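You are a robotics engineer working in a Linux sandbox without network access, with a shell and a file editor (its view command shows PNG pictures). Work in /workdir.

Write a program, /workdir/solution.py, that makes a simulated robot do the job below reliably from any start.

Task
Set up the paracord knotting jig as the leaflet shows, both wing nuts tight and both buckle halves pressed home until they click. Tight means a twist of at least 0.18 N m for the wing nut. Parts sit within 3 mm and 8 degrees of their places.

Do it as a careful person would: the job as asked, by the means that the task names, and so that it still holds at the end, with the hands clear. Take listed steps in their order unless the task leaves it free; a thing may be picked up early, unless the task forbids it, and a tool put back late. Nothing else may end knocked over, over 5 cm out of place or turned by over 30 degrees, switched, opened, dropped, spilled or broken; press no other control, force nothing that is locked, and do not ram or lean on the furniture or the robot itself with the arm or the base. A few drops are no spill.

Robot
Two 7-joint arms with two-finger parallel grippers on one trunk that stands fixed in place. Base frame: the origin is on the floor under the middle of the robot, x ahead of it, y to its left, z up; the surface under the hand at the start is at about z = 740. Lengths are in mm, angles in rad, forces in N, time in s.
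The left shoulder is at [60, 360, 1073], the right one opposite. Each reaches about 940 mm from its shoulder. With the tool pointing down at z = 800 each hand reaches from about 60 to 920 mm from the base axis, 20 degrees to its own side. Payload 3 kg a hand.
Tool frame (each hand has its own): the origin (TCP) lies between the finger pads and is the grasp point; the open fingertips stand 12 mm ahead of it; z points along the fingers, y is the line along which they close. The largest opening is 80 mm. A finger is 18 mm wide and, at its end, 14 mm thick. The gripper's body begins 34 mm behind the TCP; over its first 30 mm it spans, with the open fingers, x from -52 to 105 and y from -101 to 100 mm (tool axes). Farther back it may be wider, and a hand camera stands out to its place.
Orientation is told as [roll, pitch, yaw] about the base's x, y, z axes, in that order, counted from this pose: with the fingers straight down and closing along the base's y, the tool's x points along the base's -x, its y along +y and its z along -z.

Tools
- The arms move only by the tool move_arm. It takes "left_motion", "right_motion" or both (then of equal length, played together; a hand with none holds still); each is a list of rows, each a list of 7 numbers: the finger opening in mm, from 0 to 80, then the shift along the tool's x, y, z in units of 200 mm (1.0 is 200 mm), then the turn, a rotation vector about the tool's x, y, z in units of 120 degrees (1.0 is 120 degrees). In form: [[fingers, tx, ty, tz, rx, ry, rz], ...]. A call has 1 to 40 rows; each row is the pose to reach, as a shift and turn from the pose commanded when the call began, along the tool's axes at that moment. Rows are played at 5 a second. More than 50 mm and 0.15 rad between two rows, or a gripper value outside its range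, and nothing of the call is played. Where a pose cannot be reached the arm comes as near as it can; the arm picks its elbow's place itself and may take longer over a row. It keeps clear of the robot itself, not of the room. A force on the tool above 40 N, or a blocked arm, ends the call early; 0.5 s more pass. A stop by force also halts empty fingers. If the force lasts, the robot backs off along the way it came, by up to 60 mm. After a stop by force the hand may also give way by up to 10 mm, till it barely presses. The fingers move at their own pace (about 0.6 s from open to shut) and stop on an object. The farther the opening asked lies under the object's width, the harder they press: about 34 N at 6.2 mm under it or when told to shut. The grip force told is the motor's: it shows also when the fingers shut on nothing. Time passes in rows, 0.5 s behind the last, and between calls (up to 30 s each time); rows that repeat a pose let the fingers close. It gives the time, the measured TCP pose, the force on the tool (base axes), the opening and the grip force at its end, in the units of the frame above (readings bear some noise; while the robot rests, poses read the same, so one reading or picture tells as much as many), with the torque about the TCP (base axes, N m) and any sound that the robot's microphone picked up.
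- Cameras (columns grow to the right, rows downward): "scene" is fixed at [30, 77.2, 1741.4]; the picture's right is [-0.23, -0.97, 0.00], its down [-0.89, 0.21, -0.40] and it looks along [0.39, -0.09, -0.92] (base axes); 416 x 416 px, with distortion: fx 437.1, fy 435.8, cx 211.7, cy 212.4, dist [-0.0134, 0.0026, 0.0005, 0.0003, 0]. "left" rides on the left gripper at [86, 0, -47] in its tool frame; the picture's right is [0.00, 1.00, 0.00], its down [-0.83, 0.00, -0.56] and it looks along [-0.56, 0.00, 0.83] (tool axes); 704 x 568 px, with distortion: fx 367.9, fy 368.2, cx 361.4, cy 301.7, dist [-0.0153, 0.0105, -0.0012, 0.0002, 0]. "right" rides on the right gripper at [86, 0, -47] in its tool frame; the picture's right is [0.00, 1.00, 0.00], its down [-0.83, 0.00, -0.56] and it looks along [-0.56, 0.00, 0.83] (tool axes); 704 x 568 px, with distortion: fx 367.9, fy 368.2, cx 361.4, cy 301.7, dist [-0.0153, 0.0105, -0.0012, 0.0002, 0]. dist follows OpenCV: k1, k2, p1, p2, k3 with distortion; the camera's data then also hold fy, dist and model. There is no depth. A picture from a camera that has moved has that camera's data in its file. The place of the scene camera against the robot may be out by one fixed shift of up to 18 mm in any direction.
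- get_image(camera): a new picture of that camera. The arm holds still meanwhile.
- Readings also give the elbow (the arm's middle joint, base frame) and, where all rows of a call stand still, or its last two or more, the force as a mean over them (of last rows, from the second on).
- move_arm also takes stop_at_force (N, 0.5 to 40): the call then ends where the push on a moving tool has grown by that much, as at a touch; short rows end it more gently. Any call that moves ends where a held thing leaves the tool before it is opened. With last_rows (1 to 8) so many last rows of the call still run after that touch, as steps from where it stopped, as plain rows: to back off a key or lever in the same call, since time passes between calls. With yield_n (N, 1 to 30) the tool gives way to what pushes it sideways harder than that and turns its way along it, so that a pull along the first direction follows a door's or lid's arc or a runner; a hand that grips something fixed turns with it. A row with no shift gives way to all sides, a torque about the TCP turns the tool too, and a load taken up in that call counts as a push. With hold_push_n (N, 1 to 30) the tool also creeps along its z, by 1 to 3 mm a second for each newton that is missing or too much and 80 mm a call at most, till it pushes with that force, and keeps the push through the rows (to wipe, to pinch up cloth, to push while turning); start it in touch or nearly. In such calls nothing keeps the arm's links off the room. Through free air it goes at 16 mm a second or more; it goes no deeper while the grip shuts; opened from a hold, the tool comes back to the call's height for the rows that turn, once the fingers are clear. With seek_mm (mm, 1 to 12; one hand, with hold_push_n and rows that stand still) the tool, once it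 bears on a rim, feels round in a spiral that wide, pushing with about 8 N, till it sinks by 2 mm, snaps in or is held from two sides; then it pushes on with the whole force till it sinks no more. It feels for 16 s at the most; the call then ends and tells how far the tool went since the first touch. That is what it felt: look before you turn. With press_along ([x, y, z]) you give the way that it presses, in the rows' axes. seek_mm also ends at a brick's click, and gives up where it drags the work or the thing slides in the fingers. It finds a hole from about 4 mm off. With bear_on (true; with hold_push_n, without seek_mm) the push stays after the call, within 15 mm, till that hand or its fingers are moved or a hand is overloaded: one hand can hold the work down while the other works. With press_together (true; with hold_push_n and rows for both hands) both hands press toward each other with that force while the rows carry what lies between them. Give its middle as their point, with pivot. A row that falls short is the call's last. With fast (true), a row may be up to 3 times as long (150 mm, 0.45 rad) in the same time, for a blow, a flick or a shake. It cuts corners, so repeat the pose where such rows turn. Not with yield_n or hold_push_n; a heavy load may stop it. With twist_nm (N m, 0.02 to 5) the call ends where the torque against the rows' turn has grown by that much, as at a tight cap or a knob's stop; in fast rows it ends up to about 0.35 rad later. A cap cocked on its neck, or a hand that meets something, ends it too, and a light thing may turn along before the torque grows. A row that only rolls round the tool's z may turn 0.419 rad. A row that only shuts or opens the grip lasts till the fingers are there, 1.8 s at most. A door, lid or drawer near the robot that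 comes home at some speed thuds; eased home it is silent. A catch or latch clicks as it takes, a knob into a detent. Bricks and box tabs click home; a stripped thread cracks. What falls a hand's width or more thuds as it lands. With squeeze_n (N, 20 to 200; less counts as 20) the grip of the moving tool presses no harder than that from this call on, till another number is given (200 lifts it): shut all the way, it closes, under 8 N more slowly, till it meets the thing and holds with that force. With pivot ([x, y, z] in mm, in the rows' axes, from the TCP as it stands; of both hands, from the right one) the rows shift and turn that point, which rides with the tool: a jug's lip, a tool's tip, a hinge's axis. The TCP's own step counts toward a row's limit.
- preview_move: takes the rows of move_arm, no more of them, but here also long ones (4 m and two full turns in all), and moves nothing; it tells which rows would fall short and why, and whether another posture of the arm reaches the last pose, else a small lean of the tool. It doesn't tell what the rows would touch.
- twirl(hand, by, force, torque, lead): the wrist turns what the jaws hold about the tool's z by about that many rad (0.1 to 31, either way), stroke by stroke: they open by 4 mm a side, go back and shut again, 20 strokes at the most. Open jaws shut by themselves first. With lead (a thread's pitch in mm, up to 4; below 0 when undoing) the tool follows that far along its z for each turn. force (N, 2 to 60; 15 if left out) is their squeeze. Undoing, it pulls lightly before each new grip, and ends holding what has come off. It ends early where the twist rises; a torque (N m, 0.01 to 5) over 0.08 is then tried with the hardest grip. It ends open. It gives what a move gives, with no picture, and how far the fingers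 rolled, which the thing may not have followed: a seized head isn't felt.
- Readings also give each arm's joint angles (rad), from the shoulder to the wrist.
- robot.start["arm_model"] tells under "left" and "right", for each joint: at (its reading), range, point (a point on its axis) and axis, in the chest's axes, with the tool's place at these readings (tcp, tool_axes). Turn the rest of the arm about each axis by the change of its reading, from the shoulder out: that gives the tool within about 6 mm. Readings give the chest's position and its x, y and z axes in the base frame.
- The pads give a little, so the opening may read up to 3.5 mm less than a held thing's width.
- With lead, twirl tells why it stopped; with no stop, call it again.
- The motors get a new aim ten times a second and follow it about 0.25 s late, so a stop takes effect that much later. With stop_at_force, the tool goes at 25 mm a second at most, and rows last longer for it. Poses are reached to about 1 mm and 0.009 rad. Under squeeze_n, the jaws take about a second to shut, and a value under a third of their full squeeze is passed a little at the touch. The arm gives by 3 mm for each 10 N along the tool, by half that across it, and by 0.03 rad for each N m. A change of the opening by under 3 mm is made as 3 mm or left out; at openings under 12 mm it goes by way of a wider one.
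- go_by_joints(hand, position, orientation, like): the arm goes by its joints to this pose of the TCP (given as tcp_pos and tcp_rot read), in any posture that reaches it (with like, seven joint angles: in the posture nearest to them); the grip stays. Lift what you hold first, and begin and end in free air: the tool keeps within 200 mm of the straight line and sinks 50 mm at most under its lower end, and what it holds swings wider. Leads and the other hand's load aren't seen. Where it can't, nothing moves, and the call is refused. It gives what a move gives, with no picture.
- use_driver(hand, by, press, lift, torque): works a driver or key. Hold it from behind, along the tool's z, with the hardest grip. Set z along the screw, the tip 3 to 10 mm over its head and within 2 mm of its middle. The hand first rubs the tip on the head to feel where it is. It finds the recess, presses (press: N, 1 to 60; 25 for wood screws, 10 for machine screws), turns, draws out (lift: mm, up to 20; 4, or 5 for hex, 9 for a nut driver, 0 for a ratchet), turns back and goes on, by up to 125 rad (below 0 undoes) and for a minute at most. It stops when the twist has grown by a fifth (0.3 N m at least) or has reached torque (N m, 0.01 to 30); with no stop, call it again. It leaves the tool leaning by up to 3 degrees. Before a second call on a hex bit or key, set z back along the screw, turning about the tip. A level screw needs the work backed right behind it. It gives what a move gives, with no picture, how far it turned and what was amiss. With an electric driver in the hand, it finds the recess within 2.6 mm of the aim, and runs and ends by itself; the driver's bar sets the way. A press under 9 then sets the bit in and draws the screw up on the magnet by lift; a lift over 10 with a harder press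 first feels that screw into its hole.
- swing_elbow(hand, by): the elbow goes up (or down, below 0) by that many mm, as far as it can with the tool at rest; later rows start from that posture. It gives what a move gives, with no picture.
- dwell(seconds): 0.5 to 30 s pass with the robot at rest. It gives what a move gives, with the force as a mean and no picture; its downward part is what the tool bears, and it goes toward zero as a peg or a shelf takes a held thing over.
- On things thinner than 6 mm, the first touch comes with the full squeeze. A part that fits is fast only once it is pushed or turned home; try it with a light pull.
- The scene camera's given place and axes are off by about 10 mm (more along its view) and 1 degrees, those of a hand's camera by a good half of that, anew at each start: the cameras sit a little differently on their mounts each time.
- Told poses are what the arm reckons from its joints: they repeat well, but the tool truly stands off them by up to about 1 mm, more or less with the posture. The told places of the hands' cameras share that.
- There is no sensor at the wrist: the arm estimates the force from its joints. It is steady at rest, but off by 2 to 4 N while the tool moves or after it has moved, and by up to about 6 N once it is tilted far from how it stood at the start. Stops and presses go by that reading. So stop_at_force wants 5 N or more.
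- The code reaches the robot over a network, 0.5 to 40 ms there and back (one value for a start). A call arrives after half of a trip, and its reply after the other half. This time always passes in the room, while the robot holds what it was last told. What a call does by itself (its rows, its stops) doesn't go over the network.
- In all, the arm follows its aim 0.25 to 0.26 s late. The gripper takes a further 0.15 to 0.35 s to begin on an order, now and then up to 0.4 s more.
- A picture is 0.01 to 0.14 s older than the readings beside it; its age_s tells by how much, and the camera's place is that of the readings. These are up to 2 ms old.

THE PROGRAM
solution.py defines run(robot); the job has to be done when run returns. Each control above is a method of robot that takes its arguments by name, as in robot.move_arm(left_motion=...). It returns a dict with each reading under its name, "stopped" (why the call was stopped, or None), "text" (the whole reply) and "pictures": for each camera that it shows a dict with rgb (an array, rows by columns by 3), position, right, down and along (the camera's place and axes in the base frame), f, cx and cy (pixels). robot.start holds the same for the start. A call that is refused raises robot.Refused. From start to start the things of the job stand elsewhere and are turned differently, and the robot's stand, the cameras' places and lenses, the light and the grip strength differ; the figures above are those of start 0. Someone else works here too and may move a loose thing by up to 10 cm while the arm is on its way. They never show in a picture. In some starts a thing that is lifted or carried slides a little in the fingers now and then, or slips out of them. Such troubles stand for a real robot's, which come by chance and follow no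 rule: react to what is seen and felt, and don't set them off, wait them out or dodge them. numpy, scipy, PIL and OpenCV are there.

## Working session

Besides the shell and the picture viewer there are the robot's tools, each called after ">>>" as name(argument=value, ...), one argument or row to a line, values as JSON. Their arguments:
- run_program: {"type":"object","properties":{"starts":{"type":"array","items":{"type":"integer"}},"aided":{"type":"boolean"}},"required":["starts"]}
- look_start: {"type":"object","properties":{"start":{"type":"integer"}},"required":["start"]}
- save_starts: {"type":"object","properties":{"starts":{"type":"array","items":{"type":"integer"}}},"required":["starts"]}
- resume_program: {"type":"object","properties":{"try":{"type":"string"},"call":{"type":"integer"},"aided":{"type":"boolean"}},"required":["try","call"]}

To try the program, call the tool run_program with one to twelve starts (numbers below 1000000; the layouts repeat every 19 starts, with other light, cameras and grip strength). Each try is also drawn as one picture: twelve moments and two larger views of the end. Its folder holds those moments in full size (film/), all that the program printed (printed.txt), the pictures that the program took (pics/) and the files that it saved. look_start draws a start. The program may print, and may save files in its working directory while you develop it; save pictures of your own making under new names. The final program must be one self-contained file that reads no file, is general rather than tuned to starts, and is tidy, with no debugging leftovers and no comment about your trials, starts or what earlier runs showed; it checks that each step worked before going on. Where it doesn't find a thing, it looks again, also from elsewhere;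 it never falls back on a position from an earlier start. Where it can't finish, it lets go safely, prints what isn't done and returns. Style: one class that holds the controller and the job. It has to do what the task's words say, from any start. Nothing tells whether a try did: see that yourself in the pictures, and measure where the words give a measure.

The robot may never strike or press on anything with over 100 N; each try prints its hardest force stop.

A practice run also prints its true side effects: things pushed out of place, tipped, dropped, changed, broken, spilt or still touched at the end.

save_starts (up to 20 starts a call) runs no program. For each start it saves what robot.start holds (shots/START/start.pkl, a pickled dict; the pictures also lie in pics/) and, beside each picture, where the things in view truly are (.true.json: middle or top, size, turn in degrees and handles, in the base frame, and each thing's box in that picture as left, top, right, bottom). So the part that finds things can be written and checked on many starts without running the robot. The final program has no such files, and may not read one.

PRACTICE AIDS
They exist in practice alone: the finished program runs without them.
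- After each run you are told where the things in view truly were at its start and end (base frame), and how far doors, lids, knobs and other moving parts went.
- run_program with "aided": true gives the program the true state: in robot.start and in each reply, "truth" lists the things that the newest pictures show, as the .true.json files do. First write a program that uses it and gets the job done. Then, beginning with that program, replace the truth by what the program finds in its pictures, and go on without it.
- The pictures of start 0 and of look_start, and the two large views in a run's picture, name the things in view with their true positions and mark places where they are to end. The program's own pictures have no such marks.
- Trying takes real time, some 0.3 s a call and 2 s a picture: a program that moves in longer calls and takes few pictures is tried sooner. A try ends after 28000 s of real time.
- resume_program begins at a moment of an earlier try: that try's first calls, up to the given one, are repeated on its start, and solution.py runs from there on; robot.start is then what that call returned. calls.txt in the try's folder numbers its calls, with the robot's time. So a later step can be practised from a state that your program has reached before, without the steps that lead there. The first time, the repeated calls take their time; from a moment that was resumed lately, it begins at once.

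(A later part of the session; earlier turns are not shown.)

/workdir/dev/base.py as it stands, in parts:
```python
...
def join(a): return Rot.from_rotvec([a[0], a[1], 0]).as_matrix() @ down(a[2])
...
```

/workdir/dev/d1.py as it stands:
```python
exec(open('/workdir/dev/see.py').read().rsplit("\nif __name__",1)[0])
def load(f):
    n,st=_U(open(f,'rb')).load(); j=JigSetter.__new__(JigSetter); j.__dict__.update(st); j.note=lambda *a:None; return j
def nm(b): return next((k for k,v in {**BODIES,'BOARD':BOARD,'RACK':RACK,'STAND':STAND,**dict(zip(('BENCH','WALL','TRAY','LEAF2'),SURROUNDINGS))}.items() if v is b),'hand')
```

>>> run_program(
  starts=[19,20,22,30,31,32,33,36,37],
)

```text
start 19: the program ran to its end; ended at 2191 s after 1030 calls; force stops 0; side effects: none; picture: runs/035_start19/film.png
truly, at the start (base frame, mm): jig board middle [560.0, -25.0, 772.0], turned -90.0 degrees; red end block middle [354.0, 149.0, 763.0], turned 40.0 degrees; nylon collar middle [442.0, 92.0, 744.0], turned 72.0 degrees; blue end block middle [413.0, -186.0, 764.0], turned 4.0 degrees; nylon collar middle [332.0, 57.0, 744.0], turned 97.0 degrees; rod block middle [450.0, 13.0, 758.0], turned -136.0 degrees; knotting rod middle [585.0, 307.0, 792.0], turned -85.0 degrees; cord peg middle [366.0, 291.0, 760.0], turned 89.0 degrees; knotting rod middle [589.0, 259.0, 792.0], turned -85.0 degrees; cord peg middle [565.0, 360.0, 760.0], turned -7.0 degrees; knotting rod middle [535.0, 303.0, 792.0], turned -85.0 degrees; cord peg middle [449.0, 190.0, 760.0], turned -49.0 degrees; knotting rod middle [539.0, 255.0, 792.0], turned -85.0 degrees; cord peg middle [345.0, -116.0, 760.0], turned 5.0 degrees; core ball middle [352.0, -338.0, 754.0],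 turned -83.0 degrees; rod spacer middle [403.0, -103.0, 745.0], turned 164.0 degrees
truly, at the end (base frame, mm): jig board middle [559.0, -21.0, 772.0], turned -90.0 degrees; red end block middle [537.0, 125.0, 783.0], turned -90.0 degrees; nylon collar middle [538.0, -94.0, 790.0], turned 70.0 degrees; blue end block middle [538.0, -67.0, 784.0], turned 90.0 degrees; nylon collar middle [536.0, 153.0, 790.0], turned 52.0 degrees; rod block middle [561.0, -171.0, 764.0], turned -90.0 degrees; knotting rod middle [546.0, -157.0, 809.0], turned -175.0 degrees; cord peg middle [597.0, 84.0, 766.0], turned 89.0 degrees; knotting rod middle [547.0, -186.0, 809.0], turned -55.0 degrees; cord peg middle [598.0, -26.0, 766.0], turned 83.0 degrees; knotting rod middle [576.0, -156.0, 809.0], turned 140.0 degrees; cord peg middle [597.0, 139.0, 766.0], turned 26.0 degrees; knotting rod middle [576.0, -186.0, 809.0], turned -41.0 degrees; cord peg middle [598.0, 29.0, 766.0], turned 35.0 degrees; core ball middle [561.0, -171.0, 795.0], turned -97.0 degrees; rod spacer middle [562.0, -171.0, 849.0], turned -179.0 degrees
Trouble: the right hand missed the collar
Trouble: its place cannot be reached
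Trouble: its place cannot be reached
Trouble: its place cannot be reached
Trouble: its place cannot be reached
Trouble: its place cannot be reached
Trouble: its place cannot be reached
Trouble: its place cannot be reached
Trouble: the wing nut cannot be reached
1030 calls 2190.7 s, fitted 20

start 20: the program ran to its end; ended at 664 s after 311 calls; force stops 0; side effects: none; picture: runs/035_start20/film.png
truly, at the start (base frame, mm): jig board middle [522.0, 135.0, 772.0], turned -91.0 degrees; red end block middle [338.0, 253.0, 763.0], turned -109.0 degrees; nylon collar middle [701.0, 462.0, 744.0], turned 14.0 degrees; blue end block middle [335.0, 53.0, 764.0], turned 113.0 degrees; nylon collar middle [557.0, -99.0, 744.0], turned 39.0 degrees; rod block middle [362.0, 154.0, 758.0], turned -167.0 degrees; knotting rod middle [532.0, 434.0, 792.0], turned -90.0 degrees; cord peg middle [288.0, 395.0, 760.0], turned -73.0 degrees; knotting rod middle [532.0, 386.0, 792.0], turned -90.0 degrees; cord peg middle [429.0, 482.0, 760.0], turned 172.0 degrees; knotting rod middle [482.0, 434.0, 792.0], turned -90.0 degrees; cord peg middle [482.0, 483.0, 760.0], turned 24.0 degrees; knotting rod middle [482.0, 386.0, 792.0], turned -90.0 degrees; cord peg middle [430.0, 205.0, 760.0], turned -177.0 degrees; core ball middle [410.0, -61.0, 754.0], turned 58.0 degrees; rod spacer middle [414.0, 38.0, 745.0], turned -103.0 degrees
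truly, at the end (base frame, mm): jig board middle [522.0, 135.0, 772.0], turned -91.0 degrees; red end block middle [502.0, 282.0, 783.0], turned -91.0 degrees; nylon collar middle [503.0, 311.0, 790.0], turned 72.0 degrees; blue end block middle [500.0, 91.0, 784.0], turned 90.0 degrees; nylon collar middle [499.0, 62.0, 790.0], turned 158.0 degrees; rod block middle [362.0, 154.0, 758.0], turned -167.0 degrees; knotting rod middle [532.0, 434.0, 792.0], turned -90.0 degrees; cord peg middle [288.0, 395.0, 760.0], turned -73.0 degrees; knotting rod middle [532.0, 386.0, 792.0], turned -90.0 degrees; cord peg middle [429.0, 482.0, 760.0], turned 172.0 degrees; knotting rod middle [482.0, 434.0, 792.0], turned -90.0 degrees; cord peg middle [482.0, 483.0, 760.0], turned 24.0 degrees; knotting rod middle [482.0, 386.0, 792.0], turned -90.0 degrees; cord peg middle [430.0, 205.0, 760.0], turned -177.0 degrees; core ball middle [410.0, -61.0, 754.0], turned 58.0 degrees; rod spacer middle [414.0, 38.0, 745.0], turned -103.0 degrees
Trouble: its place cannot be reached
Trouble: its place cannot be reached
Trouble: its place cannot be reached
Trouble: its place cannot be reached
Trouble: its place cannot be reached
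Trouble: its place cannot be reached
Trouble: its place cannot be reached
Trouble: its place cannot be reached
Not done: wing nut
311 calls 663.6 s, fitted 4

start 22: the program ran to its end; ended at 744 s after 317 calls; force stops 1, the hardest at 40 N; side effects: none; picture: runs/035_start22/film.png
truly, at the start (base frame, mm): jig board middle [610.0, -75.0, 772.0], turned -90.0 degrees; red end block middle [499.0, 47.0, 763.0], turned -69.0 degrees; nylon collar middle [611.0, 292.0, 744.0], turned 169.0 degrees; blue end block middle [404.0, -254.0, 764.0], turned 51.0 degrees; nylon collar middle [378.0, -127.0, 744.0], turned 177.0 degrees; rod block middle [392.0, -34.0, 758.0], turned -68.0 degrees; knotting rod middle [615.0, 232.0, 792.0], turned -86.0 degrees; cord peg middle [467.0, 297.0, 760.0], turned 14.0 degrees; knotting rod middle [619.0, 184.0, 792.0], turned -86.0 degrees; cord peg middle [376.0, 130.0, 760.0], turned -26.0 degrees; knotting rod middle [565.0, 228.0, 792.0], turned -86.0 degrees; cord peg middle [391.0, 295.0, 760.0], turned 113.0 degrees; knotting rod middle [569.0, 180.0, 792.0], turned -86.0 degrees; cord peg middle [464.0, 128.0, 760.0], turned -133.0 degrees; core ball middle [507.0, -218.0, 754.0], turned 131.0 degrees; rod spacer middle [503.0, -96.0, 745.0], turned 112.0 degrees
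truly, at the end (base frame, mm): jig board middle [610.0, -72.0, 772.0], turned -90.0 degrees; red end block middle [589.0, 75.0, 783.0], turned -90.0 degrees; nylon collar middle [588.0, -145.0, 790.0], turned -88.0 degrees; blue end block middle [588.0, -118.0, 784.0], turned 90.0 degrees; nylon collar middle [589.0, 103.0, 790.0], turned -63.0 degrees; rod block middle [392.0, -34.0, 758.0], turned -68.0 degrees; knotting rod middle [615.0, 232.0, 792.0], turned -86.0 degrees; cord peg middle [467.0, 297.0, 760.0], turned 14.0 degrees; knotting rod middle [619.0, 184.0, 792.0], turned -86.0 degrees; cord peg middle [376.0, 130.0, 760.0], turned -26.0 degrees; knotting rod middle [565.0, 228.0, 792.0], turned -86.0 degrees; cord peg middle [391.0, 295.0, 760.0], turned 113.0 degrees; knotting rod middle [569.0, 180.0, 792.0], turned -86.0 degrees; cord peg middle [464.0, 128.0, 760.0], turned -133.0 degrees; core ball middle [507.0, -218.0, 754.0], turned 131.0 degrees; rod spacer middle [503.0, -96.0, 745.0], turned 112.0 degrees
Trouble: its place cannot be reached
Trouble: its place cannot be reached
Trouble: its place cannot be reached
Trouble: its place cannot be reached
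Trouble: its place cannot be reached
Trouble: its place cannot be reached
Trouble: its place cannot be reached
Trouble: its place cannot be reached
Not done: wing nut
317 calls 743.7 s, fitted 4

start 30: the program ran to its end; ended at 1743 s after 868 calls; force stops 2, the hardest at 40 N; side effects: none; picture: runs/035_start30/film.png
truly, at the start (base frame, mm): jig board middle [560.0, -25.0, 772.0], turned -90.0 degrees; red end block middle [386.0, 133.0, 763.0], turned -102.0 degrees; nylon collar middle [457.0, 52.0, 744.0], turned -113.0 degrees; blue end block middle [379.0, -162.0, 764.0], turned 70.0 degrees; nylon collar middle [669.0, -297.0, 744.0], turned 51.0 degrees; rod block middle [430.0, -47.0, 758.0], turned 169.0 degrees; knotting rod middle [568.0, 310.0, 792.0], turned -94.0 degrees; cord peg middle [318.0, 198.0, 760.0], turned -130.0 degrees; knotting rod middle [564.0, 262.0, 792.0], turned -94.0 degrees; cord peg middle [714.0, 351.0, 760.0], turned -173.0 degrees; knotting rod middle [518.0, 314.0, 792.0], turned -94.0 degrees; cord peg middle [353.0, 216.0, 760.0], turned 0.0 degrees; knotting rod middle [514.0, 266.0, 792.0], turned -94.0 degrees; cord peg middle [639.0, 347.0, 760.0], turned -15.0 degrees; core ball middle [509.0, -262.0, 754.0], turned 4.0 degrees; rod spacer middle [345.0, 18.0, 745.0], turned -86.0 degrees
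truly, at the end (base frame, mm): jig board middle [559.0, -34.0, 772.0], turned -89.0 degrees; red end block middle [535.0, 112.0, 783.0], turned -89.0 degrees; nylon collar middle [539.0, -107.0, 790.0], turned -112.0 degrees; blue end block middle [538.0, -80.0, 784.0], turned 91.0 degrees; nylon collar middle [535.0, 141.0, 790.0], turned 69.0 degrees; rod block middle [562.0, -184.0, 764.0], turned 1.0 degrees; knotting rod middle [576.0, -198.0, 809.0], turned 176.0 degrees; cord peg middle [594.0, 127.0, 766.0], turned -129.0 degrees; knotting rod middle [576.0, -169.0, 809.0], turned -63.0 degrees; cord peg middle [598.0, -39.0, 766.0], turned -172.0 degrees; knotting rod middle [547.0, -199.0, 809.0], turned 131.0 degrees; cord peg middle [595.0, 72.0, 766.0], turned 1.0 degrees; knotting rod middle [547.0, -170.0, 809.0], turned -49.0 degrees; cord peg middle [597.0, 17.0, 766.0], turned 16.0 degrees; core ball middle [562.0, -184.0, 795.0], turned -10.0 degrees; rod spacer middle [562.0, -184.0, 849.0], turned -89.0 degrees
Trouble: the left hand missed the wing nut
Trouble: the fingers met something on the way to the purple buckle
Trouble: the rod block sits too badly in the fingers
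868 calls 1743.1 s, fitted 20

start 31: the program ran to its end; ended at 2104 s after 1012 calls; force stops 0; side effects: none; picture: runs/035_start31/film.png
truly, at the start (base frame, mm): jig board middle [610.0, -75.0, 772.0], turned -90.0 degrees; red end block middle [465.0, 112.0, 763.0], turned 103.0 degrees; nylon collar middle [693.0, 199.0, 744.0], turned -153.0 degrees; blue end block middle [424.0, -171.0, 764.0], turned -103.0 degrees; nylon collar middle [398.0, -281.0, 744.0], turned 111.0 degrees; rod block middle [490.0, -16.0, 758.0], turned 170.0 degrees; knotting rod middle [622.0, 273.0, 792.0], turned -93.0 degrees; cord peg middle [389.0, 39.0, 760.0], turned -99.0 degrees; knotting rod middle [619.0, 225.0, 792.0], turned -93.0 degrees; cord peg middle [460.0, 336.0, 760.0], turned 158.0 degrees; knotting rod middle [572.0, 276.0, 792.0], turned -93.0 degrees; cord peg middle [522.0, 278.0, 765.0], turned -127.0 degrees; knotting rod middle [569.0, 228.0, 792.0], turned -93.0 degrees; cord peg middle [405.0, 184.0, 760.0], turned 60.0 degrees; core ball middle [498.0, -288.0, 754.0], turned -177.0 degrees; rod spacer middle [401.0, -56.0, 745.0], turned 121.0 degrees
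truly, at the end (base frame, mm): jig board middle [611.0, -77.0, 772.0], turned -89.0 degrees; red end block middle [587.0, 69.0, 783.0], turned -89.0 degrees; nylon collar middle [591.0, -150.0, 790.0], turned -91.0 degrees; blue end block middle [591.0, -123.0, 784.0], turned 91.0 degrees; nylon collar middle [587.0, 98.0, 790.0], turned 157.0 degrees; rod block middle [614.0, -228.0, 764.0], turned -89.0 degrees; knotting rod middle [600.0, -213.0, 809.0], turned -108.0 degrees; cord peg middle [650.0, -82.0, 766.0], turned -113.0 degrees; knotting rod middle [600.0, -242.0, 809.0], turned -9.0 degrees; cord peg middle [647.0, 83.0, 766.0], turned -111.0 degrees; knotting rod middle [629.0, -242.0, 809.0], turned 163.0 degrees; cord peg middle [648.0, 29.0, 766.0], turned -127.0 degrees; knotting rod middle [629.0, -213.0, 809.0], turned -138.0 degrees; cord peg middle [649.0, -27.0, 766.0], turned 61.0 degrees; core ball middle [614.0, -228.0, 795.0], turned 79.0 degrees; rod spacer middle [615.0, -228.0, 849.0], turned 1.0 degrees
Trouble: the fingers met something on the way to the purple buckle
Trouble: the right hand did not get there: stopped in row 14 (right hand): the held thing left the tool; the commanded pose is now
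Trouble: the rod was not found
Trouble: the rod was not found
Trouble: the right hand did not get there: stopped in row 8 (right hand): the force on the tool changed by as much as was asked; t
Trouble: the left hand did not get there: stopped in row 8 (left hand): the force on the tool changed by as much as was asked; the
Trouble: the rod cannot be reached
Trouble: the right hand did not get there: stopped in row 8 (right hand): the force on the tool changed by as much as was asked; t
Trouble: the right hand did not get there: stopped in row 8 (right hand): the force on the tool changed by as much as was asked; t
1012 calls 2104.0 s, fitted 20

start 32: the program ran to its end; ended at 725 s after 325 calls; force stops 0; side effects: none; picture: runs/035_start32/film.png
truly, at the start (base frame, mm): jig board middle [510.0, -25.0, 772.0], turned -90.0 degrees; red end block middle [333.0, 110.0, 763.0], turned -111.0 degrees; nylon collar middle [636.0, 296.0, 744.0], turned 112.0 degrees; blue end block middle [310.0, -176.0, 764.0], turned -104.0 degrees; nylon collar middle [399.0, 39.0, 744.0], turned 154.0 degrees; rod block middle [313.0, 4.0, 758.0], turned -104.0 degrees; knotting rod middle [510.0, 299.0, 792.0], turned -90.0 degrees; cord peg middle [315.0, 184.0, 760.0], turned -1.0 degrees; knotting rod middle [510.0, 251.0, 792.0], turned -90.0 degrees; knotting rod middle [460.0, 299.0, 792.0], turned -90.0 degrees; cord peg middle [407.0, 89.0, 760.0], turned -38.0 degrees; knotting rod middle [460.0, 251.0, 792.0], turned -90.0 degrees; cord peg middle [672.0, 222.0, 760.0], turned -77.0 degrees; core ball middle [269.0, -326.0, 754.0], turned 108.0 degrees; rod spacer middle [386.0, -191.0, 745.0], turned -3.0 degrees; lacing fid middle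 [500.0, -288.0, 784.0], turned -95.0 degrees
truly, at the end (base frame, mm): jig board middle [509.0, -25.0, 772.0], turned -89.0 degrees; red end block middle [486.0, 122.0, 783.0], turned -89.0 degrees; nylon collar middle [485.0, 150.0, 790.0], turned 99.0 degrees; blue end block middle [488.0, -70.0, 784.0], turned 91.0 degrees; nylon collar middle [488.0, -98.0, 790.0], turned 80.0 degrees; rod block middle [313.0, 4.0, 758.0], turned -104.0 degrees; knotting rod middle [510.0, 299.0, 792.0], turned -90.0 degrees; cord peg middle [315.0, 184.0, 760.0], turned -1.0 degrees; knotting rod middle [510.0, 251.0, 792.0], turned -90.0 degrees; cord peg middle [269.0, 257.0, 760.0], turned 83.0 degrees; knotting rod middle [460.0, 299.0, 792.0], turned -90.0 degrees; cord peg middle [407.0, 89.0, 760.0], turned -38.0 degrees; knotting rod middle [460.0, 251.0, 792.0], turned -90.0 degrees; cord peg middle [672.0, 222.0, 760.0], turned -77.0 degrees; core ball middle [269.0, -326.0, 754.0], turned 108.0 degrees; rod spacer middle [386.0, -191.0, 745.0], turned -3.0 degrees
Trouble: its place cannot be reached
Trouble: its place cannot be reached
Trouble: its place cannot be reached
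Trouble: its place cannot be reached
Trouble: its place cannot be reached
Trouble: its place cannot be reached
Trouble: its place cannot be reached
Trouble: its place cannot be reached
Not done: wing nut
325 calls 724.6 s, fitted 4

start 33: the program ran to its end; ended at 1997 s after 997 calls; force stops 1, the hardest at 40 N; side effects: none; picture: runs/035_start33/film.png
truly, at the start (base frame, mm): jig board middle [547.0, -5.0, 772.0], turned 88.0 degrees; red end block middle [373.0, 202.0, 763.0], turned -96.0 degrees; nylon collar middle [433.0, 199.0, 744.0], turned 7.0 degrees; blue end block middle [346.0, -100.0, 764.0], turned -91.0 degrees; nylon collar middle [632.0, -241.0, 744.0], turned -73.0 degrees; rod block middle [421.0, 75.0, 758.0], turned -102.0 degrees; knotting rod middle [560.0, 349.0, 792.0], turned -90.0 degrees; cord peg middle [553.0, 232.0, 760.0], turned -176.0 degrees; knotting rod middle [560.0, 301.0, 792.0], turned -90.0 degrees; cord peg middle [741.0, 274.0, 760.0], turned 128.0 degrees; knotting rod middle [510.0, 349.0, 792.0], turned -90.0 degrees; cord peg middle [412.0, 406.0, 760.0], turned -150.0 degrees; knotting rod middle [510.0, 301.0, 792.0], turned -90.0 degrees; cord peg middle [693.0, 290.0, 760.0], turned -5.0 degrees; core ball middle [451.0, -86.0, 754.0], turned 159.0 degrees; rod spacer middle [380.0, -11.0, 745.0], turned -78.0 degrees
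truly, at the end (base frame, mm): jig board middle [543.0, -5.0, 772.0], turned 89.0 degrees; red end block middle [563.0, -152.0, 783.0], turned 89.0 degrees; blue end block middle [567.0, 40.0, 784.0], turned -91.0 degrees; nylon collar middle [563.0, -180.0, 790.0], turned -44.0 degrees; rod block middle [546.0, 145.0, 764.0], turned -91.0 degrees; knotting rod middle [532.0, 159.0, 809.0], turned 179.0 degrees; cord peg middle [504.0, -109.0, 766.0], turned 33.0 degrees; knotting rod middle [532.0, 130.0, 809.0], turned -46.0 degrees; cord peg middle [503.0, -164.0, 766.0], turned -169.0 degrees; knotting rod middle [561.0, 159.0, 809.0], turned -45.0 degrees; knotting rod middle [561.0, 130.0, 809.0], turned -46.0 degrees; core ball middle [546.0, 145.0, 795.0], turned 113.0 degrees; rod spacer middle [545.0, 145.0, 849.0], turned -1.0 degrees; pronged buckle middle [564.0, -119.0, 808.0], turned 89.0 degrees; wing nut middle [563.0, -180.0, 805.0], turned 107.0 degrees; blue cord plug middle [369.0, -500.0, 746.0], turned -90.0 degrees
Trouble: the peg does not go into its place
Trouble: the left hand did not get there: stopped in row 4 (left hand): the held thing left the tool; the commanded pose is now th
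Trouble: the right hand did not get there: stopped in row 15 (right hand): the held thing left the tool; the commanded pose is now
Trouble: the fid was not found
Trouble: the fid cannot be reached
Trouble: the fid cannot be reached
Trouble: the fid cannot be reached
Trouble: the fid cannot be reached
Trouble: the fid cannot be reached
997 calls 1997.2 s, fitted 19

start 36: the program ran to its end; ended at 671 s after 307 calls; force stops 0; side effects: none; picture: runs/035_start36/film.png
truly, at the start (base frame, mm): jig board middle [510.0, 25.0, 772.0], turned -90.0 degrees; red end block middle [383.0, 174.0, 763.0], turned 15.0 degrees; nylon collar middle [306.0, 291.0, 744.0], turned 49.0 degrees; blue end block middle [311.0, -212.0, 764.0], turned 74.0 degrees; nylon collar middle [425.0, 87.0, 744.0], turned -20.0 degrees; rod block middle [364.0, 57.0, 758.0], turned -92.0 degrees; knotting rod middle [536.0, 324.0, 792.0], turned -97.0 degrees; cord peg middle [608.0, 344.0, 760.0], turned 58.0 degrees; knotting rod middle [530.0, 277.0, 792.0], turned -97.0 degrees; cord peg middle [333.0, 404.0, 760.0], turned -11.0 degrees; knotting rod middle [487.0, 330.0, 792.0], turned -97.0 degrees; cord peg middle [286.0, 364.0, 760.0], turned -138.0 degrees; knotting rod middle [481.0, 283.0, 792.0], turned -97.0 degrees; cord peg middle [484.0, 399.0, 760.0], turned 14.0 degrees; core ball middle [393.0, -9.0, 754.0], turned -179.0 degrees; rod spacer middle [322.0, -58.0, 745.0], turned -4.0 degrees
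truly, at the end (base frame, mm): jig board middle [510.0, 25.0, 772.0], turned -90.0 degrees; red end block middle [488.0, 172.0, 783.0], turned -90.0 degrees; blue end block middle [488.0, -20.0, 784.0], turned 90.0 degrees; nylon collar middle [489.0, 200.0, 790.0], turned 25.0 degrees; knotting rod middle [536.0, 324.0, 792.0], turned -97.0 degrees; cord peg middle [608.0, 344.0, 760.0], turned 58.0 degrees; knotting rod middle [530.0, 277.0, 792.0], turned -97.0 degrees; cord peg middle [333.0, 404.0, 760.0], turned -11.0 degrees; knotting rod middle [487.0, 330.0, 792.0], turned -97.0 degrees; cord peg middle [286.0, 364.0, 760.0], turned -138.0 degrees; knotting rod middle [481.0, 283.0, 792.0], turned -97.0 degrees; cord peg middle [484.0, 399.0, 760.0], turned 14.0 degrees; rod spacer middle [322.0, -58.0, 745.0], turned -4.0 degrees; lacing fid middle [578.0, -229.0, 784.0], turned -82.0 degrees; pronged buckle middle [324.0, -361.0, 745.0], turned -91.0 degrees; hollow buckle middle [430.0, -371.0, 745.0], turned -47.0 degrees
Trouble: its place cannot be reached
Trouble: its place cannot be reached
Trouble: its place cannot be reached
Trouble: its place cannot be reached
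Trouble: its place cannot be reached
Trouble: its place cannot be reached
Trouble: its place cannot be reached
Trouble: its place cannot be reached
Not done: wing nut
307 calls 671.1 s, fitted 4

start 37: the program ran to its end; ended at 685 s after 304 calls; force stops 0; side effects: none; picture: runs/035_start37/film.png
truly, at the start (base frame, mm): jig board middle [510.0, 25.0, 772.0], turned -90.0 degrees; red end block middle [378.0, 197.0, 763.0], turned 15.0 degrees; nylon collar middle [353.0, 137.0, 744.0], turned -21.0 degrees; blue end block middle [314.0, -108.0, 764.0], turned -76.0 degrees; nylon collar middle [293.0, -234.0, 744.0], turned 124.0 degrees; rod block middle [394.0, 65.0, 758.0], turned -174.0 degrees; knotting rod middle [510.0, 349.0, 792.0], turned -90.0 degrees; cord peg middle [368.0, 407.0, 760.0], turned -157.0 degrees; knotting rod middle [510.0, 301.0, 792.0], turned -90.0 degrees; cord peg middle [285.0, 143.0, 760.0], turned 1.0 degrees; knotting rod middle [460.0, 349.0, 792.0], turned -90.0 degrees; cord peg middle [301.0, 392.0, 760.0], turned 27.0 degrees; knotting rod middle [460.0, 301.0, 792.0], turned -90.0 degrees; cord peg middle [571.0, 289.0, 747.0], turned 88.0 degrees; core ball middle [360.0, -203.0, 754.0], turned -20.0 degrees; rod spacer middle [304.0, 60.0, 745.0], turned -165.0 degrees
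truly, at the end (base frame, mm): jig board middle [508.0, 27.0, 772.0], turned -90.0 degrees; red end block middle [485.0, 173.0, 783.0], turned -90.0 degrees; nylon collar middle [484.0, 201.0, 790.0], turned -21.0 degrees; blue end block middle [486.0, -18.0, 784.0], turned 91.0 degrees; nylon collar middle [487.0, -46.0, 790.0], turned 127.0 degrees; rod block middle [394.0, 65.0, 758.0], turned -174.0 degrees; knotting rod middle [510.0, 349.0, 792.0], turned -90.0 degrees; cord peg middle [368.0, 407.0, 760.0], turned -157.0 degrees; knotting rod middle [510.0, 301.0, 792.0], turned -90.0 degrees; cord peg middle [285.0, 143.0, 760.0], turned 1.0 degrees; knotting rod middle [460.0, 349.0, 792.0], turned -90.0 degrees; cord peg middle [301.0, 392.0, 760.0], turned 27.0 degrees; knotting rod middle [460.0, 301.0, 792.0], turned -90.0 degrees; cord peg middle [571.0, 289.0, 747.0], turned 88.0 degrees; core ball middle [360.0, -203.0, 754.0], turned -20.0 degrees; rod spacer middle [304.0, 60.0, 745.0], turned -165.0 degrees
Trouble: its place cannot be reached
Trouble: its place cannot be reached
Trouble: its place cannot be reached
Trouble: its place cannot be reached
Trouble: its place cannot be reached
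Trouble: its place cannot be reached
Trouble: its place cannot be reached
Trouble: its place cannot be reached
Not done: wing nut
304 calls 684.9 s, fitted 4
```

```bash
cd /workdir; cat dev/p1.py | head -40; grep -n "leant\|above 40\|blocked" runs/035_start*/log.txt | cut -c1-260
```

```text
"""offline planner test"""
exec(open('/workdir/dev/lib.py').read())
def job(i):
    sc,ch=pickle.load(open(f'dev/v/F{i}.pkl','rb'))
    j=JigSetter.__new__(JigSetter); j.scene=sc; j.fitted=[]; j.mishaps=[]
    j.note=lambda *a:None; j.hands=[Record(name=n,side=s,held=None,opening=80,aim=tool_pose((320,s*500,1050))) for n,s in (('left',1),('right',-1))]
    j.loose=[Record(kind=KINDS[n],pose=T,way=KINDS[n].rests[w]) for n,s,T,w in ch]; return j
if __name__=='__main__':
  for i in map(int,sys.argv[1:]):
    j=job(i); t0=time.time(); out=[]
    for st in STEPS:
        o=st.kind.name[:3]+':'
        for _ in range(4):
            try: p=j.plan_fetch(st)
            except RuntimeError as e: o+='FAIL '+str(e); j.loose=[q for q in j.loose if q is not next(r for r in j.loose if r.kind is st.kind)]; p=None; break
            o+=f"{p.hand.name[0]}{'n'*int(p.opening-p.grip.width<6)}{'' if p.grip.lean==0 else '%+.0f'%(p.grip.lean*100)}"+('(%.0f)'%p.cost if p.cost>8 else '')
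            j.loose=[q for q in j.loose if q is not p.part]
            if p.fitting is None: j.loose.append(p.put.part); o+='>' if p.tilt else '>>'; o+='B'*bool(p.put.part.pose[2,3]>755)
            else: break
        j.fitted.append(Record(kind=st.kind,step=st,pose=j.goal(st)@(p.fitting.turn if p and p.fitting else np.eye(4)))); out.append(o)
    print(i,' '.join(out),round(time.time()-t0),flush=True)
```

```bash
cd /workdir; cat dev/tr.sh dev/lg.sh; dev/tr.sh 035_start30 6 4 | cut -c1-220
```

```text
#!/bin/bash
# tr.sh run [before] [after]
for r in runs/$1*; do grep -q ^Trouble $r/log.txt && echo "## $r"; grep -v "torque grew\|twist False\| shows \|heard: thud" $r/log.txt | grep -B${2:-2} -A${3:-0} "^Trouble" | sed 's/stopped in row/row/; s/; the commanded.*//; s/the force on the tool changed by as much as was asked/FORCE/; s/  */ /g; s/\[ /[/g; s/the .* hand did not get there: //' | grep -v "^--" | cut -c1-130; done
#!/bin/bash
# lg.sh run from to : compact log
awk -v a=${2:-0} -v b=${3:-99999} '{n=$1; gsub(/\[/,"",n); if (n ~ /^[0-9]+$/) cur=n+0; if (cur>=a && cur<=b) print}' runs/$1/log.txt | grep -v "torque grew\|twist False" | sed 's/stopped in row/row/; s/; the commanded.*//; s/the force on the tool changed by as much as was asked/FORCE/; s/it sank and bears again, or is held from two sides/sank/; s/tool went since the first touch/went/; s/  */ /g; s/\[ /[/g' | cut -c1-${4:-150}
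## runs/035_start30
 229 468.7 plan peg [638. 347. 740.] left cost 0.79 lean 0.00 yaw -0.26
 244 496.5 plan wing nut [638. 281. 747.] left cost 3.81 lean -0.18 yaw -3.22
 257 529.6 plan wing nut [419. -159. 747.] left cost 4.88 lean 0.50 yaw -0.00
 260 532.8 confirm 0.48 [0.3 3.79] False
 260 532.8 plan wing nut [419. -155. 747.] left cost 4.43 lean -0.18 yaw -1.49
 266 547.9 width 16.6 14.1 [411.4 -156.4 754.3]
Trouble: the left hand missed the wing nut
 291 587.2 place wing nut 0.33 [-3.57 2.88 2. ]
 291 587.2 stock [559. -29.] 2 rod82 spa78 bal56 ora71 pur72 peg67 peg66 peg64 peg64 fid86 rod71 rod69 rod69 rod67 win52 MISSING [
 291 587.2 == 5 wing nut
 291 587.2 plan wing nut [420. -158. 747.] right cost 3.78 lean 0.00 yaw 1.52
 [466 move_arm] heard: snap
 466 997.4 press 18 True 0.43 [-6.6, 3.1, 18.0]
 467 999.1 unload 0.43 [-1.6, 0.1, 3.6]
 471 1002.6 == 7 purple buckle
 471 1002.6 plan purple buckle [581. -450. 745.] right cost 2.94 lean 0.00 yaw 2.52
 480 1022.8 touch 3.28
Trouble: the fingers met something on the way to the purple buckle
 505 1061.9 place purple buckle 0.08 [3.75 -0.9 0. ]
 505 1061.9 stock [561. -30.] 2 rod82 spa74 bal56 pur70 peg68 peg64 peg63 peg62 fid84 rod72 rod70 rod69 rod61 MISSING []
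 505 1061.9 == 7 purple buckle
 505 1061.9 plan purple buckle [581. -450. 745.] right cost 1.69 lean 0.00 yaw -0.62
 [574 move_arm] the right tool went since the first touch: [-0.2, -0.6, -6.5] / row 3 (right hand): it sank and bears again, or is
 574 1206.7 feel 5.54 [-0.04 0.29 -5.54]
 [575 move_arm] the right tool went since the first touch: [2.4, -2.4, -0.6]
 575 1223.8 feel 5.04 [2.3 -1.96 -5.02]
 579 1226.6 load 0.6 [-1.68 -0.01 -1.37] [0. 16.2 0. ] 2.2
 579 1226.6 board 0.73 [3.49 -1.52 0. ] [0. 0. 0.]
Trouble: the rod block sits too badly in the fingers
 610 1273.6 place rod block 0.28 [-0.82 0.65 14. ]
 610 1273.6 stock [559. -34.] 2 rod78 spa79 bal58 peg68 peg67 peg66 peg64 fid85 rod72 rod71 rod69 rod55 MISSING []
 610 1273.6 == 8 rod block
 610 1273.6 plan rod block [409. -83. 740.] right cost 2.67 lean 0.00 yaw -0.00
```

```bash
cd /workdir; grep -h "stops so far\|hardest" runs/035_start22/log.txt runs/035_start30/log.txt runs/035_start33/log.txt | cut -c1-300; echo; dev/lg.sh 035_start30 540 600 200; echo; dev/lg.sh 035_start30 610 660 200; cat dev/jt.py
```

```text
   [133 move_arm] the left tool went since the first touch: [-0.5, 2.5, -0.6] / stops so far: 1, the hardest at 40 N / stopped in row 3 (left hand): the force on the tool passed its limit at 40 N (the readings are from after the stop)
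   [119 move_arm] the right tool went since the first touch: [-0.5, -3.6, -0.8] / stops so far: 1, the hardest at 40 N / stopped in row 3 (right hand): the force on the tool passed its limit at 40 N (the readings are from after the stop)
   [304 move_arm] stops so far: 2, the hardest at 40 N / stopped in row 1 (right hand): the force on the tool passed its limit at 40 N (the readings are from after the stop)
   [274 move_arm] stops so far: 1, the hardest at 40 N / stopped in row 9 (left hand): the force on the tool passed its limit at 40 N (the readings are from after the stop)

 546 1160.6 load 0.58 [0.03 -0.09 -0.48] [-0.2 0.2 0.1] -0.3
 550 1167.8 lower 3.06 [-0.6 -0.08 -3.06]
 [551 move_arm] heard: snap
 551 1169.5 press 18 True 1.46 [-4.5, -5.4, 18.2]
 552 1171.2 unload 1.46 [1.0, -1.2, 2.8]
 556 1174.5 == 8 rod block
 556 1174.5 plan rod block [431. -47. 740.] right cost 2.62 lean 0.00 yaw -0.20
 569 1195.0 load 0.76 [-0.4 -0.07 -0.08] [-0.1 -0.3 0.1] 0.3
 573 1201.4 lower 12.94 [0.2 0.49 -12.94]
 [574 move_arm] the right went: [-0.2, -0.6, -6.5] / row 3 (right hand): sank
 574 1206.7 feel 5.54 [-0.04 0.29 -5.54]
 [575 move_arm] the right went: [2.4, -2.4, -0.6]
 575 1223.8 feel 5.04 [2.3 -1.96 -5.02]
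 579 1226.6 load 0.6 [-1.68 -0.01 -1.37] [0. 16.2 0. ] 2.2
 579 1226.6 board 0.73 [3.49 -1.52 0. ] [0. 0. 0.]
Trouble: the rod block sits too badly in the fingers

 610 1273.6 place rod block 0.28 [-0.82 0.65 14. ]
 610 1273.6 stock [559. -34.] 2 rod78 spa79 bal58 peg68 peg67 peg66 peg64 fid85 rod72 rod71 rod69 rod55 MISSING []
 610 1273.6 == 8 rod block
 610 1273.6 plan rod block [409. -83. 740.] right cost 2.67 lean 0.00 yaw -0.00
 621 1312.0 load 0.75 [-0.85 -0.1 0.09] [-0.1 -0.2 0. ] 0.7
 623 1317.0 lower -0.01 [0.19 -0.09 0.01]
 627 1320.5 shows 0.88 0.84 [0.1 0. -0.3] [-0.1 0.1 -0.1]
 627 1320.5 == 9 ball
 627 1320.5 plan ball [508. -261. 740.] right cost 3.69 lean 0.00 yaw 1.57
 638 1337.0 load 0.8 [0.93 0.07 -1.13] [-0. 0. -0.] -1.4
 642 1343.1 lower 0.51 [-0.36 -0.22 -0.51]
 646 1346.1 shows 0.87 1.0 [0.3 0.7 -0.5] [-0. 0. -0.]
 646 1346.1 == 10 rod
 646 1346.1 plan rod [564. 262. 745.] left cost 1.51 lean 0.00 yaw -0.79
 660 1372.3 load 0.77 [0.17 0.07 0.48] [-0. 0. -0.] 0.1
"""jt.py run from to hand: poses, joints, forces"""
exec(open('/workdir/dev/d1.py').read())
J=next(n for n in notes(sys.argv[1]) if n[0]=='joints')[2]; h='lr'.index(sys.argv[4])
for n,r in J:
    if int(sys.argv[2])<=n<=int(sys.argv[3]): print(n,*r[h][:2],*([r[h][2]] if len(sys.argv)>5 else []),r[h][3])
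```

```bash
cd /workdir; dev/lg.sh 035_start22 110 145 220; python dev/jt.py 035_start22 126 137 l; echo; dev/lg.sh 035_start30 100 130 220;  python dev/jt.py 035_start30 112 123 r; echo; dev/lg.sh 035_start30 291 312 220;  python dev/jt.py 035_start30 298 308 r; grep -E "^ *(30[2-5]) " runs/035_start30/calls.txt | cut -c1-300
```

```text
 111 218.8 load 0.77 [-0.54 0.11 0.41] [-0. 0.2 -0. ] 0.7
 114 223.7 lower 16.62 [-0.02 -0.99 -16.62]
 [115 move_arm] the left went: [-0.3, 0.5, -16.6] / row 3 (left hand): sank
 115 226.7 feel -0.28 [-0.25 -0.12 0.28]
 119 229.9 shows 0.95 1.0 [0.2 0.1 0.1] [0.1 -0. 0. ]
 119 229.9 == 3 collar
 119 229.9 plan collar [611. 292. 740.] left cost 5.10 lean 0.00 yaw -2.09
 130 253.9 load 0.77 [-0.16 0.09 0.23] [0. 0.2 0. ] 0.3
 130 253.9 base 0.66 [0.16 0.83 -0.58] [0. 0. -0.]
 132 259.0 lower 3.78 [-0.15 0.02 -3.78]
 [133 move_arm] the left went: [-0.5, 2.5, -0.6] / stops so far: 1, the hardest at 40 N / row 3 (left hand): the force on the tool passed its limit at 40 N (the readings are from after the stop)
 133 270.3 feel -0.42 [1.18 2.26 0.42]
 137 273.5 board 0.74 [-2.84 0.15 0. ] [0. 0. -0.4]
 137 273.5 shows 0.93 1.0 [0.2 -0. 0.2] [0. -0. 0.]
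 137 273.5 == 4 wing nut
Trouble: its place cannot be reached
126 [611.0, 292.4, 775.6] [0.0, 0.002, -2.094] [0.0, -1.2, 0.2]
127 [610.7, 292.6, 812.9] [0.0, 0.002, -2.094] [-0.5, 0.0, 0.4]
128 [588.7, -147.5, 842.2] [-0.002, -0.005, -0.271] [-0.4, 0.1, 0.5]
129 [588.7, -147.6, 842.3] [-0.001, -0.006, -0.262] [-0.9, -0.5, 0.3]
131 [589.2, -147.8, 821.0] [-0.001, -0.006, -0.262] [-0.7, -0.3, 0.8]
132 [589.2, -148.0, 802.5] [-0.001, -0.006, -0.262] [-0.4, -0.7, 1.3]
133 [588.5, -145.5, 798.3] [0.002, 0.0, -0.258] [-1.2, 1.2, -0.2]
134 [588.5, -145.5, 798.3] [0.002, 0.0, -0.257] [-0.8, 1.0, -0.4]
135 [589.0, -144.8, 852.8] [0.002, 0.002, -0.257] [-1.1, 0.3, -0.2]
136 [589.0, -145.1, 853.0] [0.002, 0.0, -0.257] [-1.2, 0.2, 0.4]

 100 172.9 lower 16.79 [-0.54 0.69 -16.79]
 [101 move_arm] the right went: [-0.1, -0.5, -16.7] / row 3 (right hand): sank
 101 176.0 feel -0.11 [-0.12 0.4 0.11]
 105 179.0 shows 0.95 1.0 [-0.3 0.2 0.1] [0. -0. -0.]
 105 179.0 == 3 collar
 105 179.0 plan collar [457. 52. 740.] right cost 3.81 lean 0.00 yaw -0.00
 116 196.4 load 0.81 [0.07 -0.11 0.05] [0. 0. -0.] -0.0
 118 200.2 lower 16.31 [-0.26 -0.18 -16.31]
 [119 move_arm] the right went: [-0.5, -3.6, -0.8] / stops so far: 1, the hardest at 40 N / row 3 (right hand): the force on the tool passed its limit at 40 N (the readings are from after the stop)
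 119 208.8 feel -0.79 [0.34 -3.09 0.79]
 123 212.1 board 0.8 [2.86 -1.01 0. ] [0. 0. 0.]
 123 212.1 shows 0.93 1.0 [0.1 0.2 0.2] [0.1 0. 0. ]
 123 212.1 == 4 wing nut
 123 212.1 plan wing nut [460. -136. 747.] left cost 4.91 lean 0.50 yaw 0.44
 128 223.4 confirm 0.5 [1.21 0.65] True
112 [457.8, 51.5, 774.7] [0.003, -0.003, 0.0] [1.8, 0.5, -1.6]
113 [457.6, 51.3, 813.1] [0.003, -0.003, 0.0] [1.9, 0.5, -2.7]
114 [539.8, -98.3, 842.4] [0.002, -0.002, 0.002] [1.3, -0.3, -0.1]
115 [539.6, -98.0, 842.3] [0.002, -0.002, 0.002] [1.3, -0.4, -0.1]
117 [540.0, -98.5, 820.9] [0.002, -0.002, 0.002] [0.7, 0.4, 0.8]
118 [539.8, -98.6, 815.2] [0.002, -0.002, 0.002] [0.8, 0.3, 0.7]
119 [539.2, -101.5, 798.1] [0.003, -0.005, -0.005] [0.6, 1.6, -0.6]
120 [539.2, -101.5, 798.2] [0.004, -0.007, -0.005] [0.7, 1.9, -0.7]
121 [538.8, -101.9, 853.4] [0.004, -0.007, -0.005] [1.5, 2.2, -1.9]
122 [538.8, -101.7, 853.2] [0.004, -0.007, -0.005] [1.3, 2.3, -1.7]

 291 587.2 place wing nut 0.33 [-3.57 2.88 2. ]
 291 587.2 stock [559. -29.] 2 rod82 spa78 bal56 ora71 pur72 peg67 peg66 peg64 peg64 fid86 rod71 rod69 rod69 rod67 win52 MISSING []
 291 587.2 == 5 wing nut
 291 587.2 plan wing nut [420. -158. 747.] right cost 3.78 lean 0.00 yaw 1.52
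 294 621.1 confirm 0.51 [0.01 2.03] False
 [304 move_arm] stops so far: 2, the hardest at 40 N / row 1 (right hand): the force on the tool passed its limit at 40 N (the readings are from after the stop)
 305 637.6 plan wing nut [419. -159. 747.] left cost 4.91 lean 0.50 yaw -0.00
 310 655.5 confirm 0.26 [2.84 -0.12] True
 310 655.5 plan wing nut [431. -162. 747.] left cost 7.91 lean 0.18 yaw -0.21
298 [413.3, -154.9, 753.1] [0.002, -0.002, 1.492] [1.4, 0.4, 0.4]
299 [413.1, -154.9, 775.6] [0.002, -0.002, 1.492] [1.7, 0.5, -1.8]
300 [413.2, -154.8, 812.6] [0.002, -0.002, 1.492] [1.4, 0.8, -1.3]
301 [412.0, -159.7, 799.1] [-0.002, -0.341, 1.576] [-0.3, 0.2, 1.0]
302 [412.3, -160.9, 778.2] [0.0, -0.341, 1.574] [-0.5, 0.9, 1.9]
303 [413.2, -160.5, 754.7] [-0.002, -0.341, 1.576] [1.8, 0.6, 1.6]
304 [414.3, -160.3, 754.6] [0.0, -0.341, 1.574] [0.5, -0.7, 0.8]
305 [413.3, -160.7, 814.9] [-0.001, -0.339, 1.575] [1.4, -0.7, -1.1]
306 [319.7, -499.4, 1050.1] [0.0, -0.005, 0.0] [1.3, 0.2, -0.4]
307 [319.5, -499.7, 1049.6] [-0.004, 0.002, 0.001] [1.8, -0.5, -0.9]
308 [319.8, -499.7, 1049.7] [-0.004, 0.002, 0.001] [1.4, 0.3, 0.3]
302 633.2 s move_arm
303 635.6 s move_arm
304 636.5 s move_arm
305 637.6 s move_arm
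```

```bash
cd /workdir; dev/lg.sh 035_start33 255 280 220; python dev/jt.py 035_start33 266 278 l j; echo; dev/tr.sh 035_start33 12 3 | head -70
```

```text
 256 505.9 plan wing nut [427. 186. 747.] right cost 5.41 lean 0.50 yaw -0.00
 261 519.3 confirm 0.53 [1.85 4.07] False
 261 519.3 plan wing nut [429. 190. 747.] left cost 3.60 lean 0.00 yaw -1.53
 [274 move_arm] stops so far: 1, the hardest at 40 N / row 9 (left hand): the force on the tool passed its limit at 40 N (the readings are from after the stop)
 276 550.1 plan wing nut [427. 186. 747.] right cost 5.41 lean 0.50 yaw -0.00
267 [420.8, 187.9, 783.3] [0.002, 0.002, -1.6] [0.511, 0.276, -0.051, 2.695, 0.066, 0.171, -1.201] [1.3, -0.5, 1.5]
268 [421.1, 188.0, 753.7] [0.002, 0.002, -1.599] [0.489, 0.384, -0.024, 2.667, 0.075, 0.093, -1.21] [0.9, -1.4, 1.1]
269 [421.1, 188.1, 753.6] [0.002, 0.002, -1.599] [0.489, 0.384, -0.024, 2.667, 0.075, 0.093, -1.21] [1.0, -1.4, 1.0]
270 [421.1, 188.1, 775.3] [0.0, 0.002, -1.599] [0.501, 0.304, -0.04, 2.688, 0.063, 0.15, -1.199] [0.7, -1.2, -0.8]
271 [420.9, 188.0, 813.4] [0.0, 0.002, -1.601] [0.515, 0.168, -0.063, 2.716, 0.031, 0.258, -1.176] [0.5, -1.1, -0.7]
272 [420.7, 183.8, 798.1] [0.002, 0.338, -1.573] [0.799, 0.269, -0.274, 2.573, -0.45, 0.527, -0.63] [0.3, 0.2, 0.9]
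273 [420.5, 183.7, 778.5] [0.0, 0.337, -1.574] [0.84, 0.335, -0.312, 2.564, -0.426, 0.469, -0.637] [0.8, 0.1, 0.9]
274 [420.2, 184.1, 754.7] [0.0, 0.337, -1.574] [0.833, 0.414, -0.304, 2.543, -0.429, 0.412, -0.62] [-0.3, -1.1, 0.6]
275 [420.2, 184.1, 754.7] [0.0, 0.337, -1.574] [0.833, 0.414, -0.304, 2.543, -0.429, 0.412, -0.62] [-0.4, -1.2, 0.6]
276 [420.5, 184.0, 814.9] [0.0, 0.335, -1.574] [0.833, 0.215, -0.305, 2.587, -0.431, 0.564, -0.656] [0.3, 0.6, -1.1]
277 [319.8, 499.8, 1049.2] [0.002, -0.002, 0.0] [0.106, -0.955, -0.562, 2.817, -0.478, 1.234, -0.073] [0.3, -1.8, -0.9]
278 [320.0, 499.7, 1050.2] [0.002, -0.002, 0.0] [-0.227, -0.845, -0.255, 2.834, -0.209, 1.143, -0.312] [2.1, -1.4, 1.2]

## runs/035_start33
 668 1294.9 lower 12.21 [-3.38 -0.26 -11.75]
 [669 move_arm] the left tool went since the first touch: [-1.3, -2.3, -1.5]
 669 1312.0 feel 10.41 [-1.72 -3.09 -10.31]
 [670 move_arm] the left tool went since the first touch: [-2.5, -0.7, -0.3]
 670 1328.7 feel 9.91 [0.71 -3.83 -10.41]
 674 1331.5 load 0.47 [-0.57 0.26 0.29] [0. -0.1 -0. ] 0.6
 674 1331.5 base 0.7 [-0.01 -2.6 -1.31] [0. 0. -0.]
 678 1338.0 lower 10.07 [-3.13 -0.17 -9.59]
 [679 move_arm] the left tool went since the first touch: [-1.8, -0.1, -0.3]
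 679 1355.1 feel 9.87 [-1.05 -0.31 -9.91]
 [680 move_arm] the left tool went since the first touch: [-0.2, -1.2, -0.1]
 680 1371.8 feel 9.37 [-1.04 -1.5 -9.4 ]
Trouble: the peg does not go into its place
 710 1418.4 place peg 0.05 [5. -3.26 12. ]
 710 1418.4 place peg 0.05 [0.26 -0.05 4. ]
 710 1418.4 stock [544. -5.] 2 peg77 peg65 fid85 MISSING []
 710 1418.4 == 17 peg
 710 1418.4 plan peg [404. 4. 740.] left cost 4.92 lean -0.18 yaw -0.26
 723 1457.1 load 0.68 [-0.1 0.15 0.17] [-0.2 -0.2 -0. ] 0.2
 [724 move_arm] row 4 (left hand): the held thing left the tool
Trouble: row 4 (left hand): the held thing left the tool
 753 1506.4 place peg 0.07 [-2.71 1.99 0. ]
 753 1506.4 place peg 0.09 [-0.48 -3.46 0. ]
 753 1506.4 stock [544. -5.] 2 peg66 peg58 fid77 MISSING []
 784 1592.1 == 18 peg
 784 1592.1 plan peg [741. 274. 740.] left cost 8.03 lean 0.35 yaw -1.05
 795 1619.2 load 0.58 [-1.67 0.19 1.85] [0.1 -0.1 -0. ] 2.4
 795 1619.2 base 0.64 [-0.58 -2.65 -1.15] [0. 0. -0.]
 799 1625.5 lower 15.42 [-5.22 -0.66 -14.51]
 [800 move_arm] the left tool went since the first touch: [-1.1, -2.5, -3.4]
 800 1642.7 feel 11.72 [-2.96 -2.98 -11.4 ]
 [801 move_arm] the left tool went since the first touch: [-1.0, 4.1, -13.7] / row 3 (left hand): it sank and bears again, or is h
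 801 1647.8 feel -2.08 [2.95 0.96 1.14]
 805 1650.9 == 19 fid
 805 1650.9 plan fid [543. -285. 745.] right cost 1.37 lean 0.00 yaw -0.00
 [817 move_arm] row 15 (right hand): the held thing left the tool
Trouble: row 15 (right hand): the held thing left the tool
 842 1721.8 place fid 0.21 [-0.88 0.17 0. ]
 842 1721.8 stock [544. -5.] 2 MISSING ['fid']
 842 1721.8 == 19 fid
Trouble: the fid was not found
 867 1761.9 place fid 0.23 [-1.33 -0.75 0. ]
 867 1761.9 stock [544. -5.] 2 fid76 MISSING []
 867 1761.9 == 19 fid
Trouble: the fid cannot be reached
 892 1806.5 place fid 0.18 [-1.07 0.63 0. ]
 892 1806.5 stock [544. -5.] 2 fid52 MISSING []
 892 1806.5 == 19 fid
Trouble: the fid cannot be reached
 917 1851.7 place fid 0.22 [-0.3 -0.24 0. ]
 917 1851.7 stock [544. -5.] 2 fid80 MISSING []
 917 1851.7 == 19 fid
Trouble: the fid cannot be reached
 942 1896.1 place fid 0.2 [-1.86 0.16 2. ]
 942 1896.1 stock [544. -5.] 2 fid73 MISSING []
 942 1896.1 == 19 fid
Trouble: the fid cannot be reached
 967 1938.5 place fid 0.19 [-1.82 -0.47 6. ]
 967 1938.5 stock [544. -5.] 2 fid79 MISSING []
 967 1938.5 == 19 fid
Trouble: the fid cannot be reached
 992 1980.0 place fid 0.2 [-1.3 0.88 0. ]
 992 1980.0 stock [544. -5.] 2 fid79 MISSING []
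 992 1980.0 == 19 fid
Trouble: the fid cannot be reached
Not done: fid
The job is not finished.
```

```bash
cd /workdir; cat > dev/st.py <<'EOF'
import sys,re,glob,collections
S=collections.defaultdict(list)
for f in sorted(sum((glob.glob(f'/workdir/runs/{a}*/log.txt') for a in sys.argv[1:]),[])):
    kind=None; cur=None
    for l in open(f):
        m=re.match(r'\s*\d+\s+[\d.]+ == \d+ (.*)',l)
        if m: kind=m[1]
        m=re.match(r'\s*\d+\s+[\d.]+ (lower|feel|push) (\S+)',l)
        if m:
            if m[1]=='lower': cur=[]; S[kind].append(cur)
            cur.append(round(float(m[2])))
for k,v in S.items(): print(k,len(v),' '.join('>'.join(map(str,c)) for c in v if len(c)>1))
EOF
python dev/st.py 032 033 035
```

```text
red block 20 30>0 29>-2 30>0 31>1 43>-1 30>0 30>0 30>0
blue block 20 29>-1 44>0 30>0
collar 40 17>0 18>0 17>0 17>0 3>-1 17>0 16>0 17>0 18>0 17>0 17>0 18>0 3>-1 17>0 17>0 4>0 17>0 16>-1 17>0 17>0 4>0 16>-1 17>0 3>-1 3>0
wing nut 30 8>6 8>5
orange buckle 15 15>2 17>2
purple buckle 15 18>4
rod block 18 14>0 13>5>4 15>9>7 14>0 14>0 14>8>-1 13>6>5
ball 15 
rod 60 20>0 19>0
spacer 15 
peg 62 19>18>18 14>0 13>-1 12>20>9 15>-2 18>14>1 15>-1 15>12>12 12>10>10 10>10>9 15>-2 15>12>-2
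fid 12 15>15>-7
```

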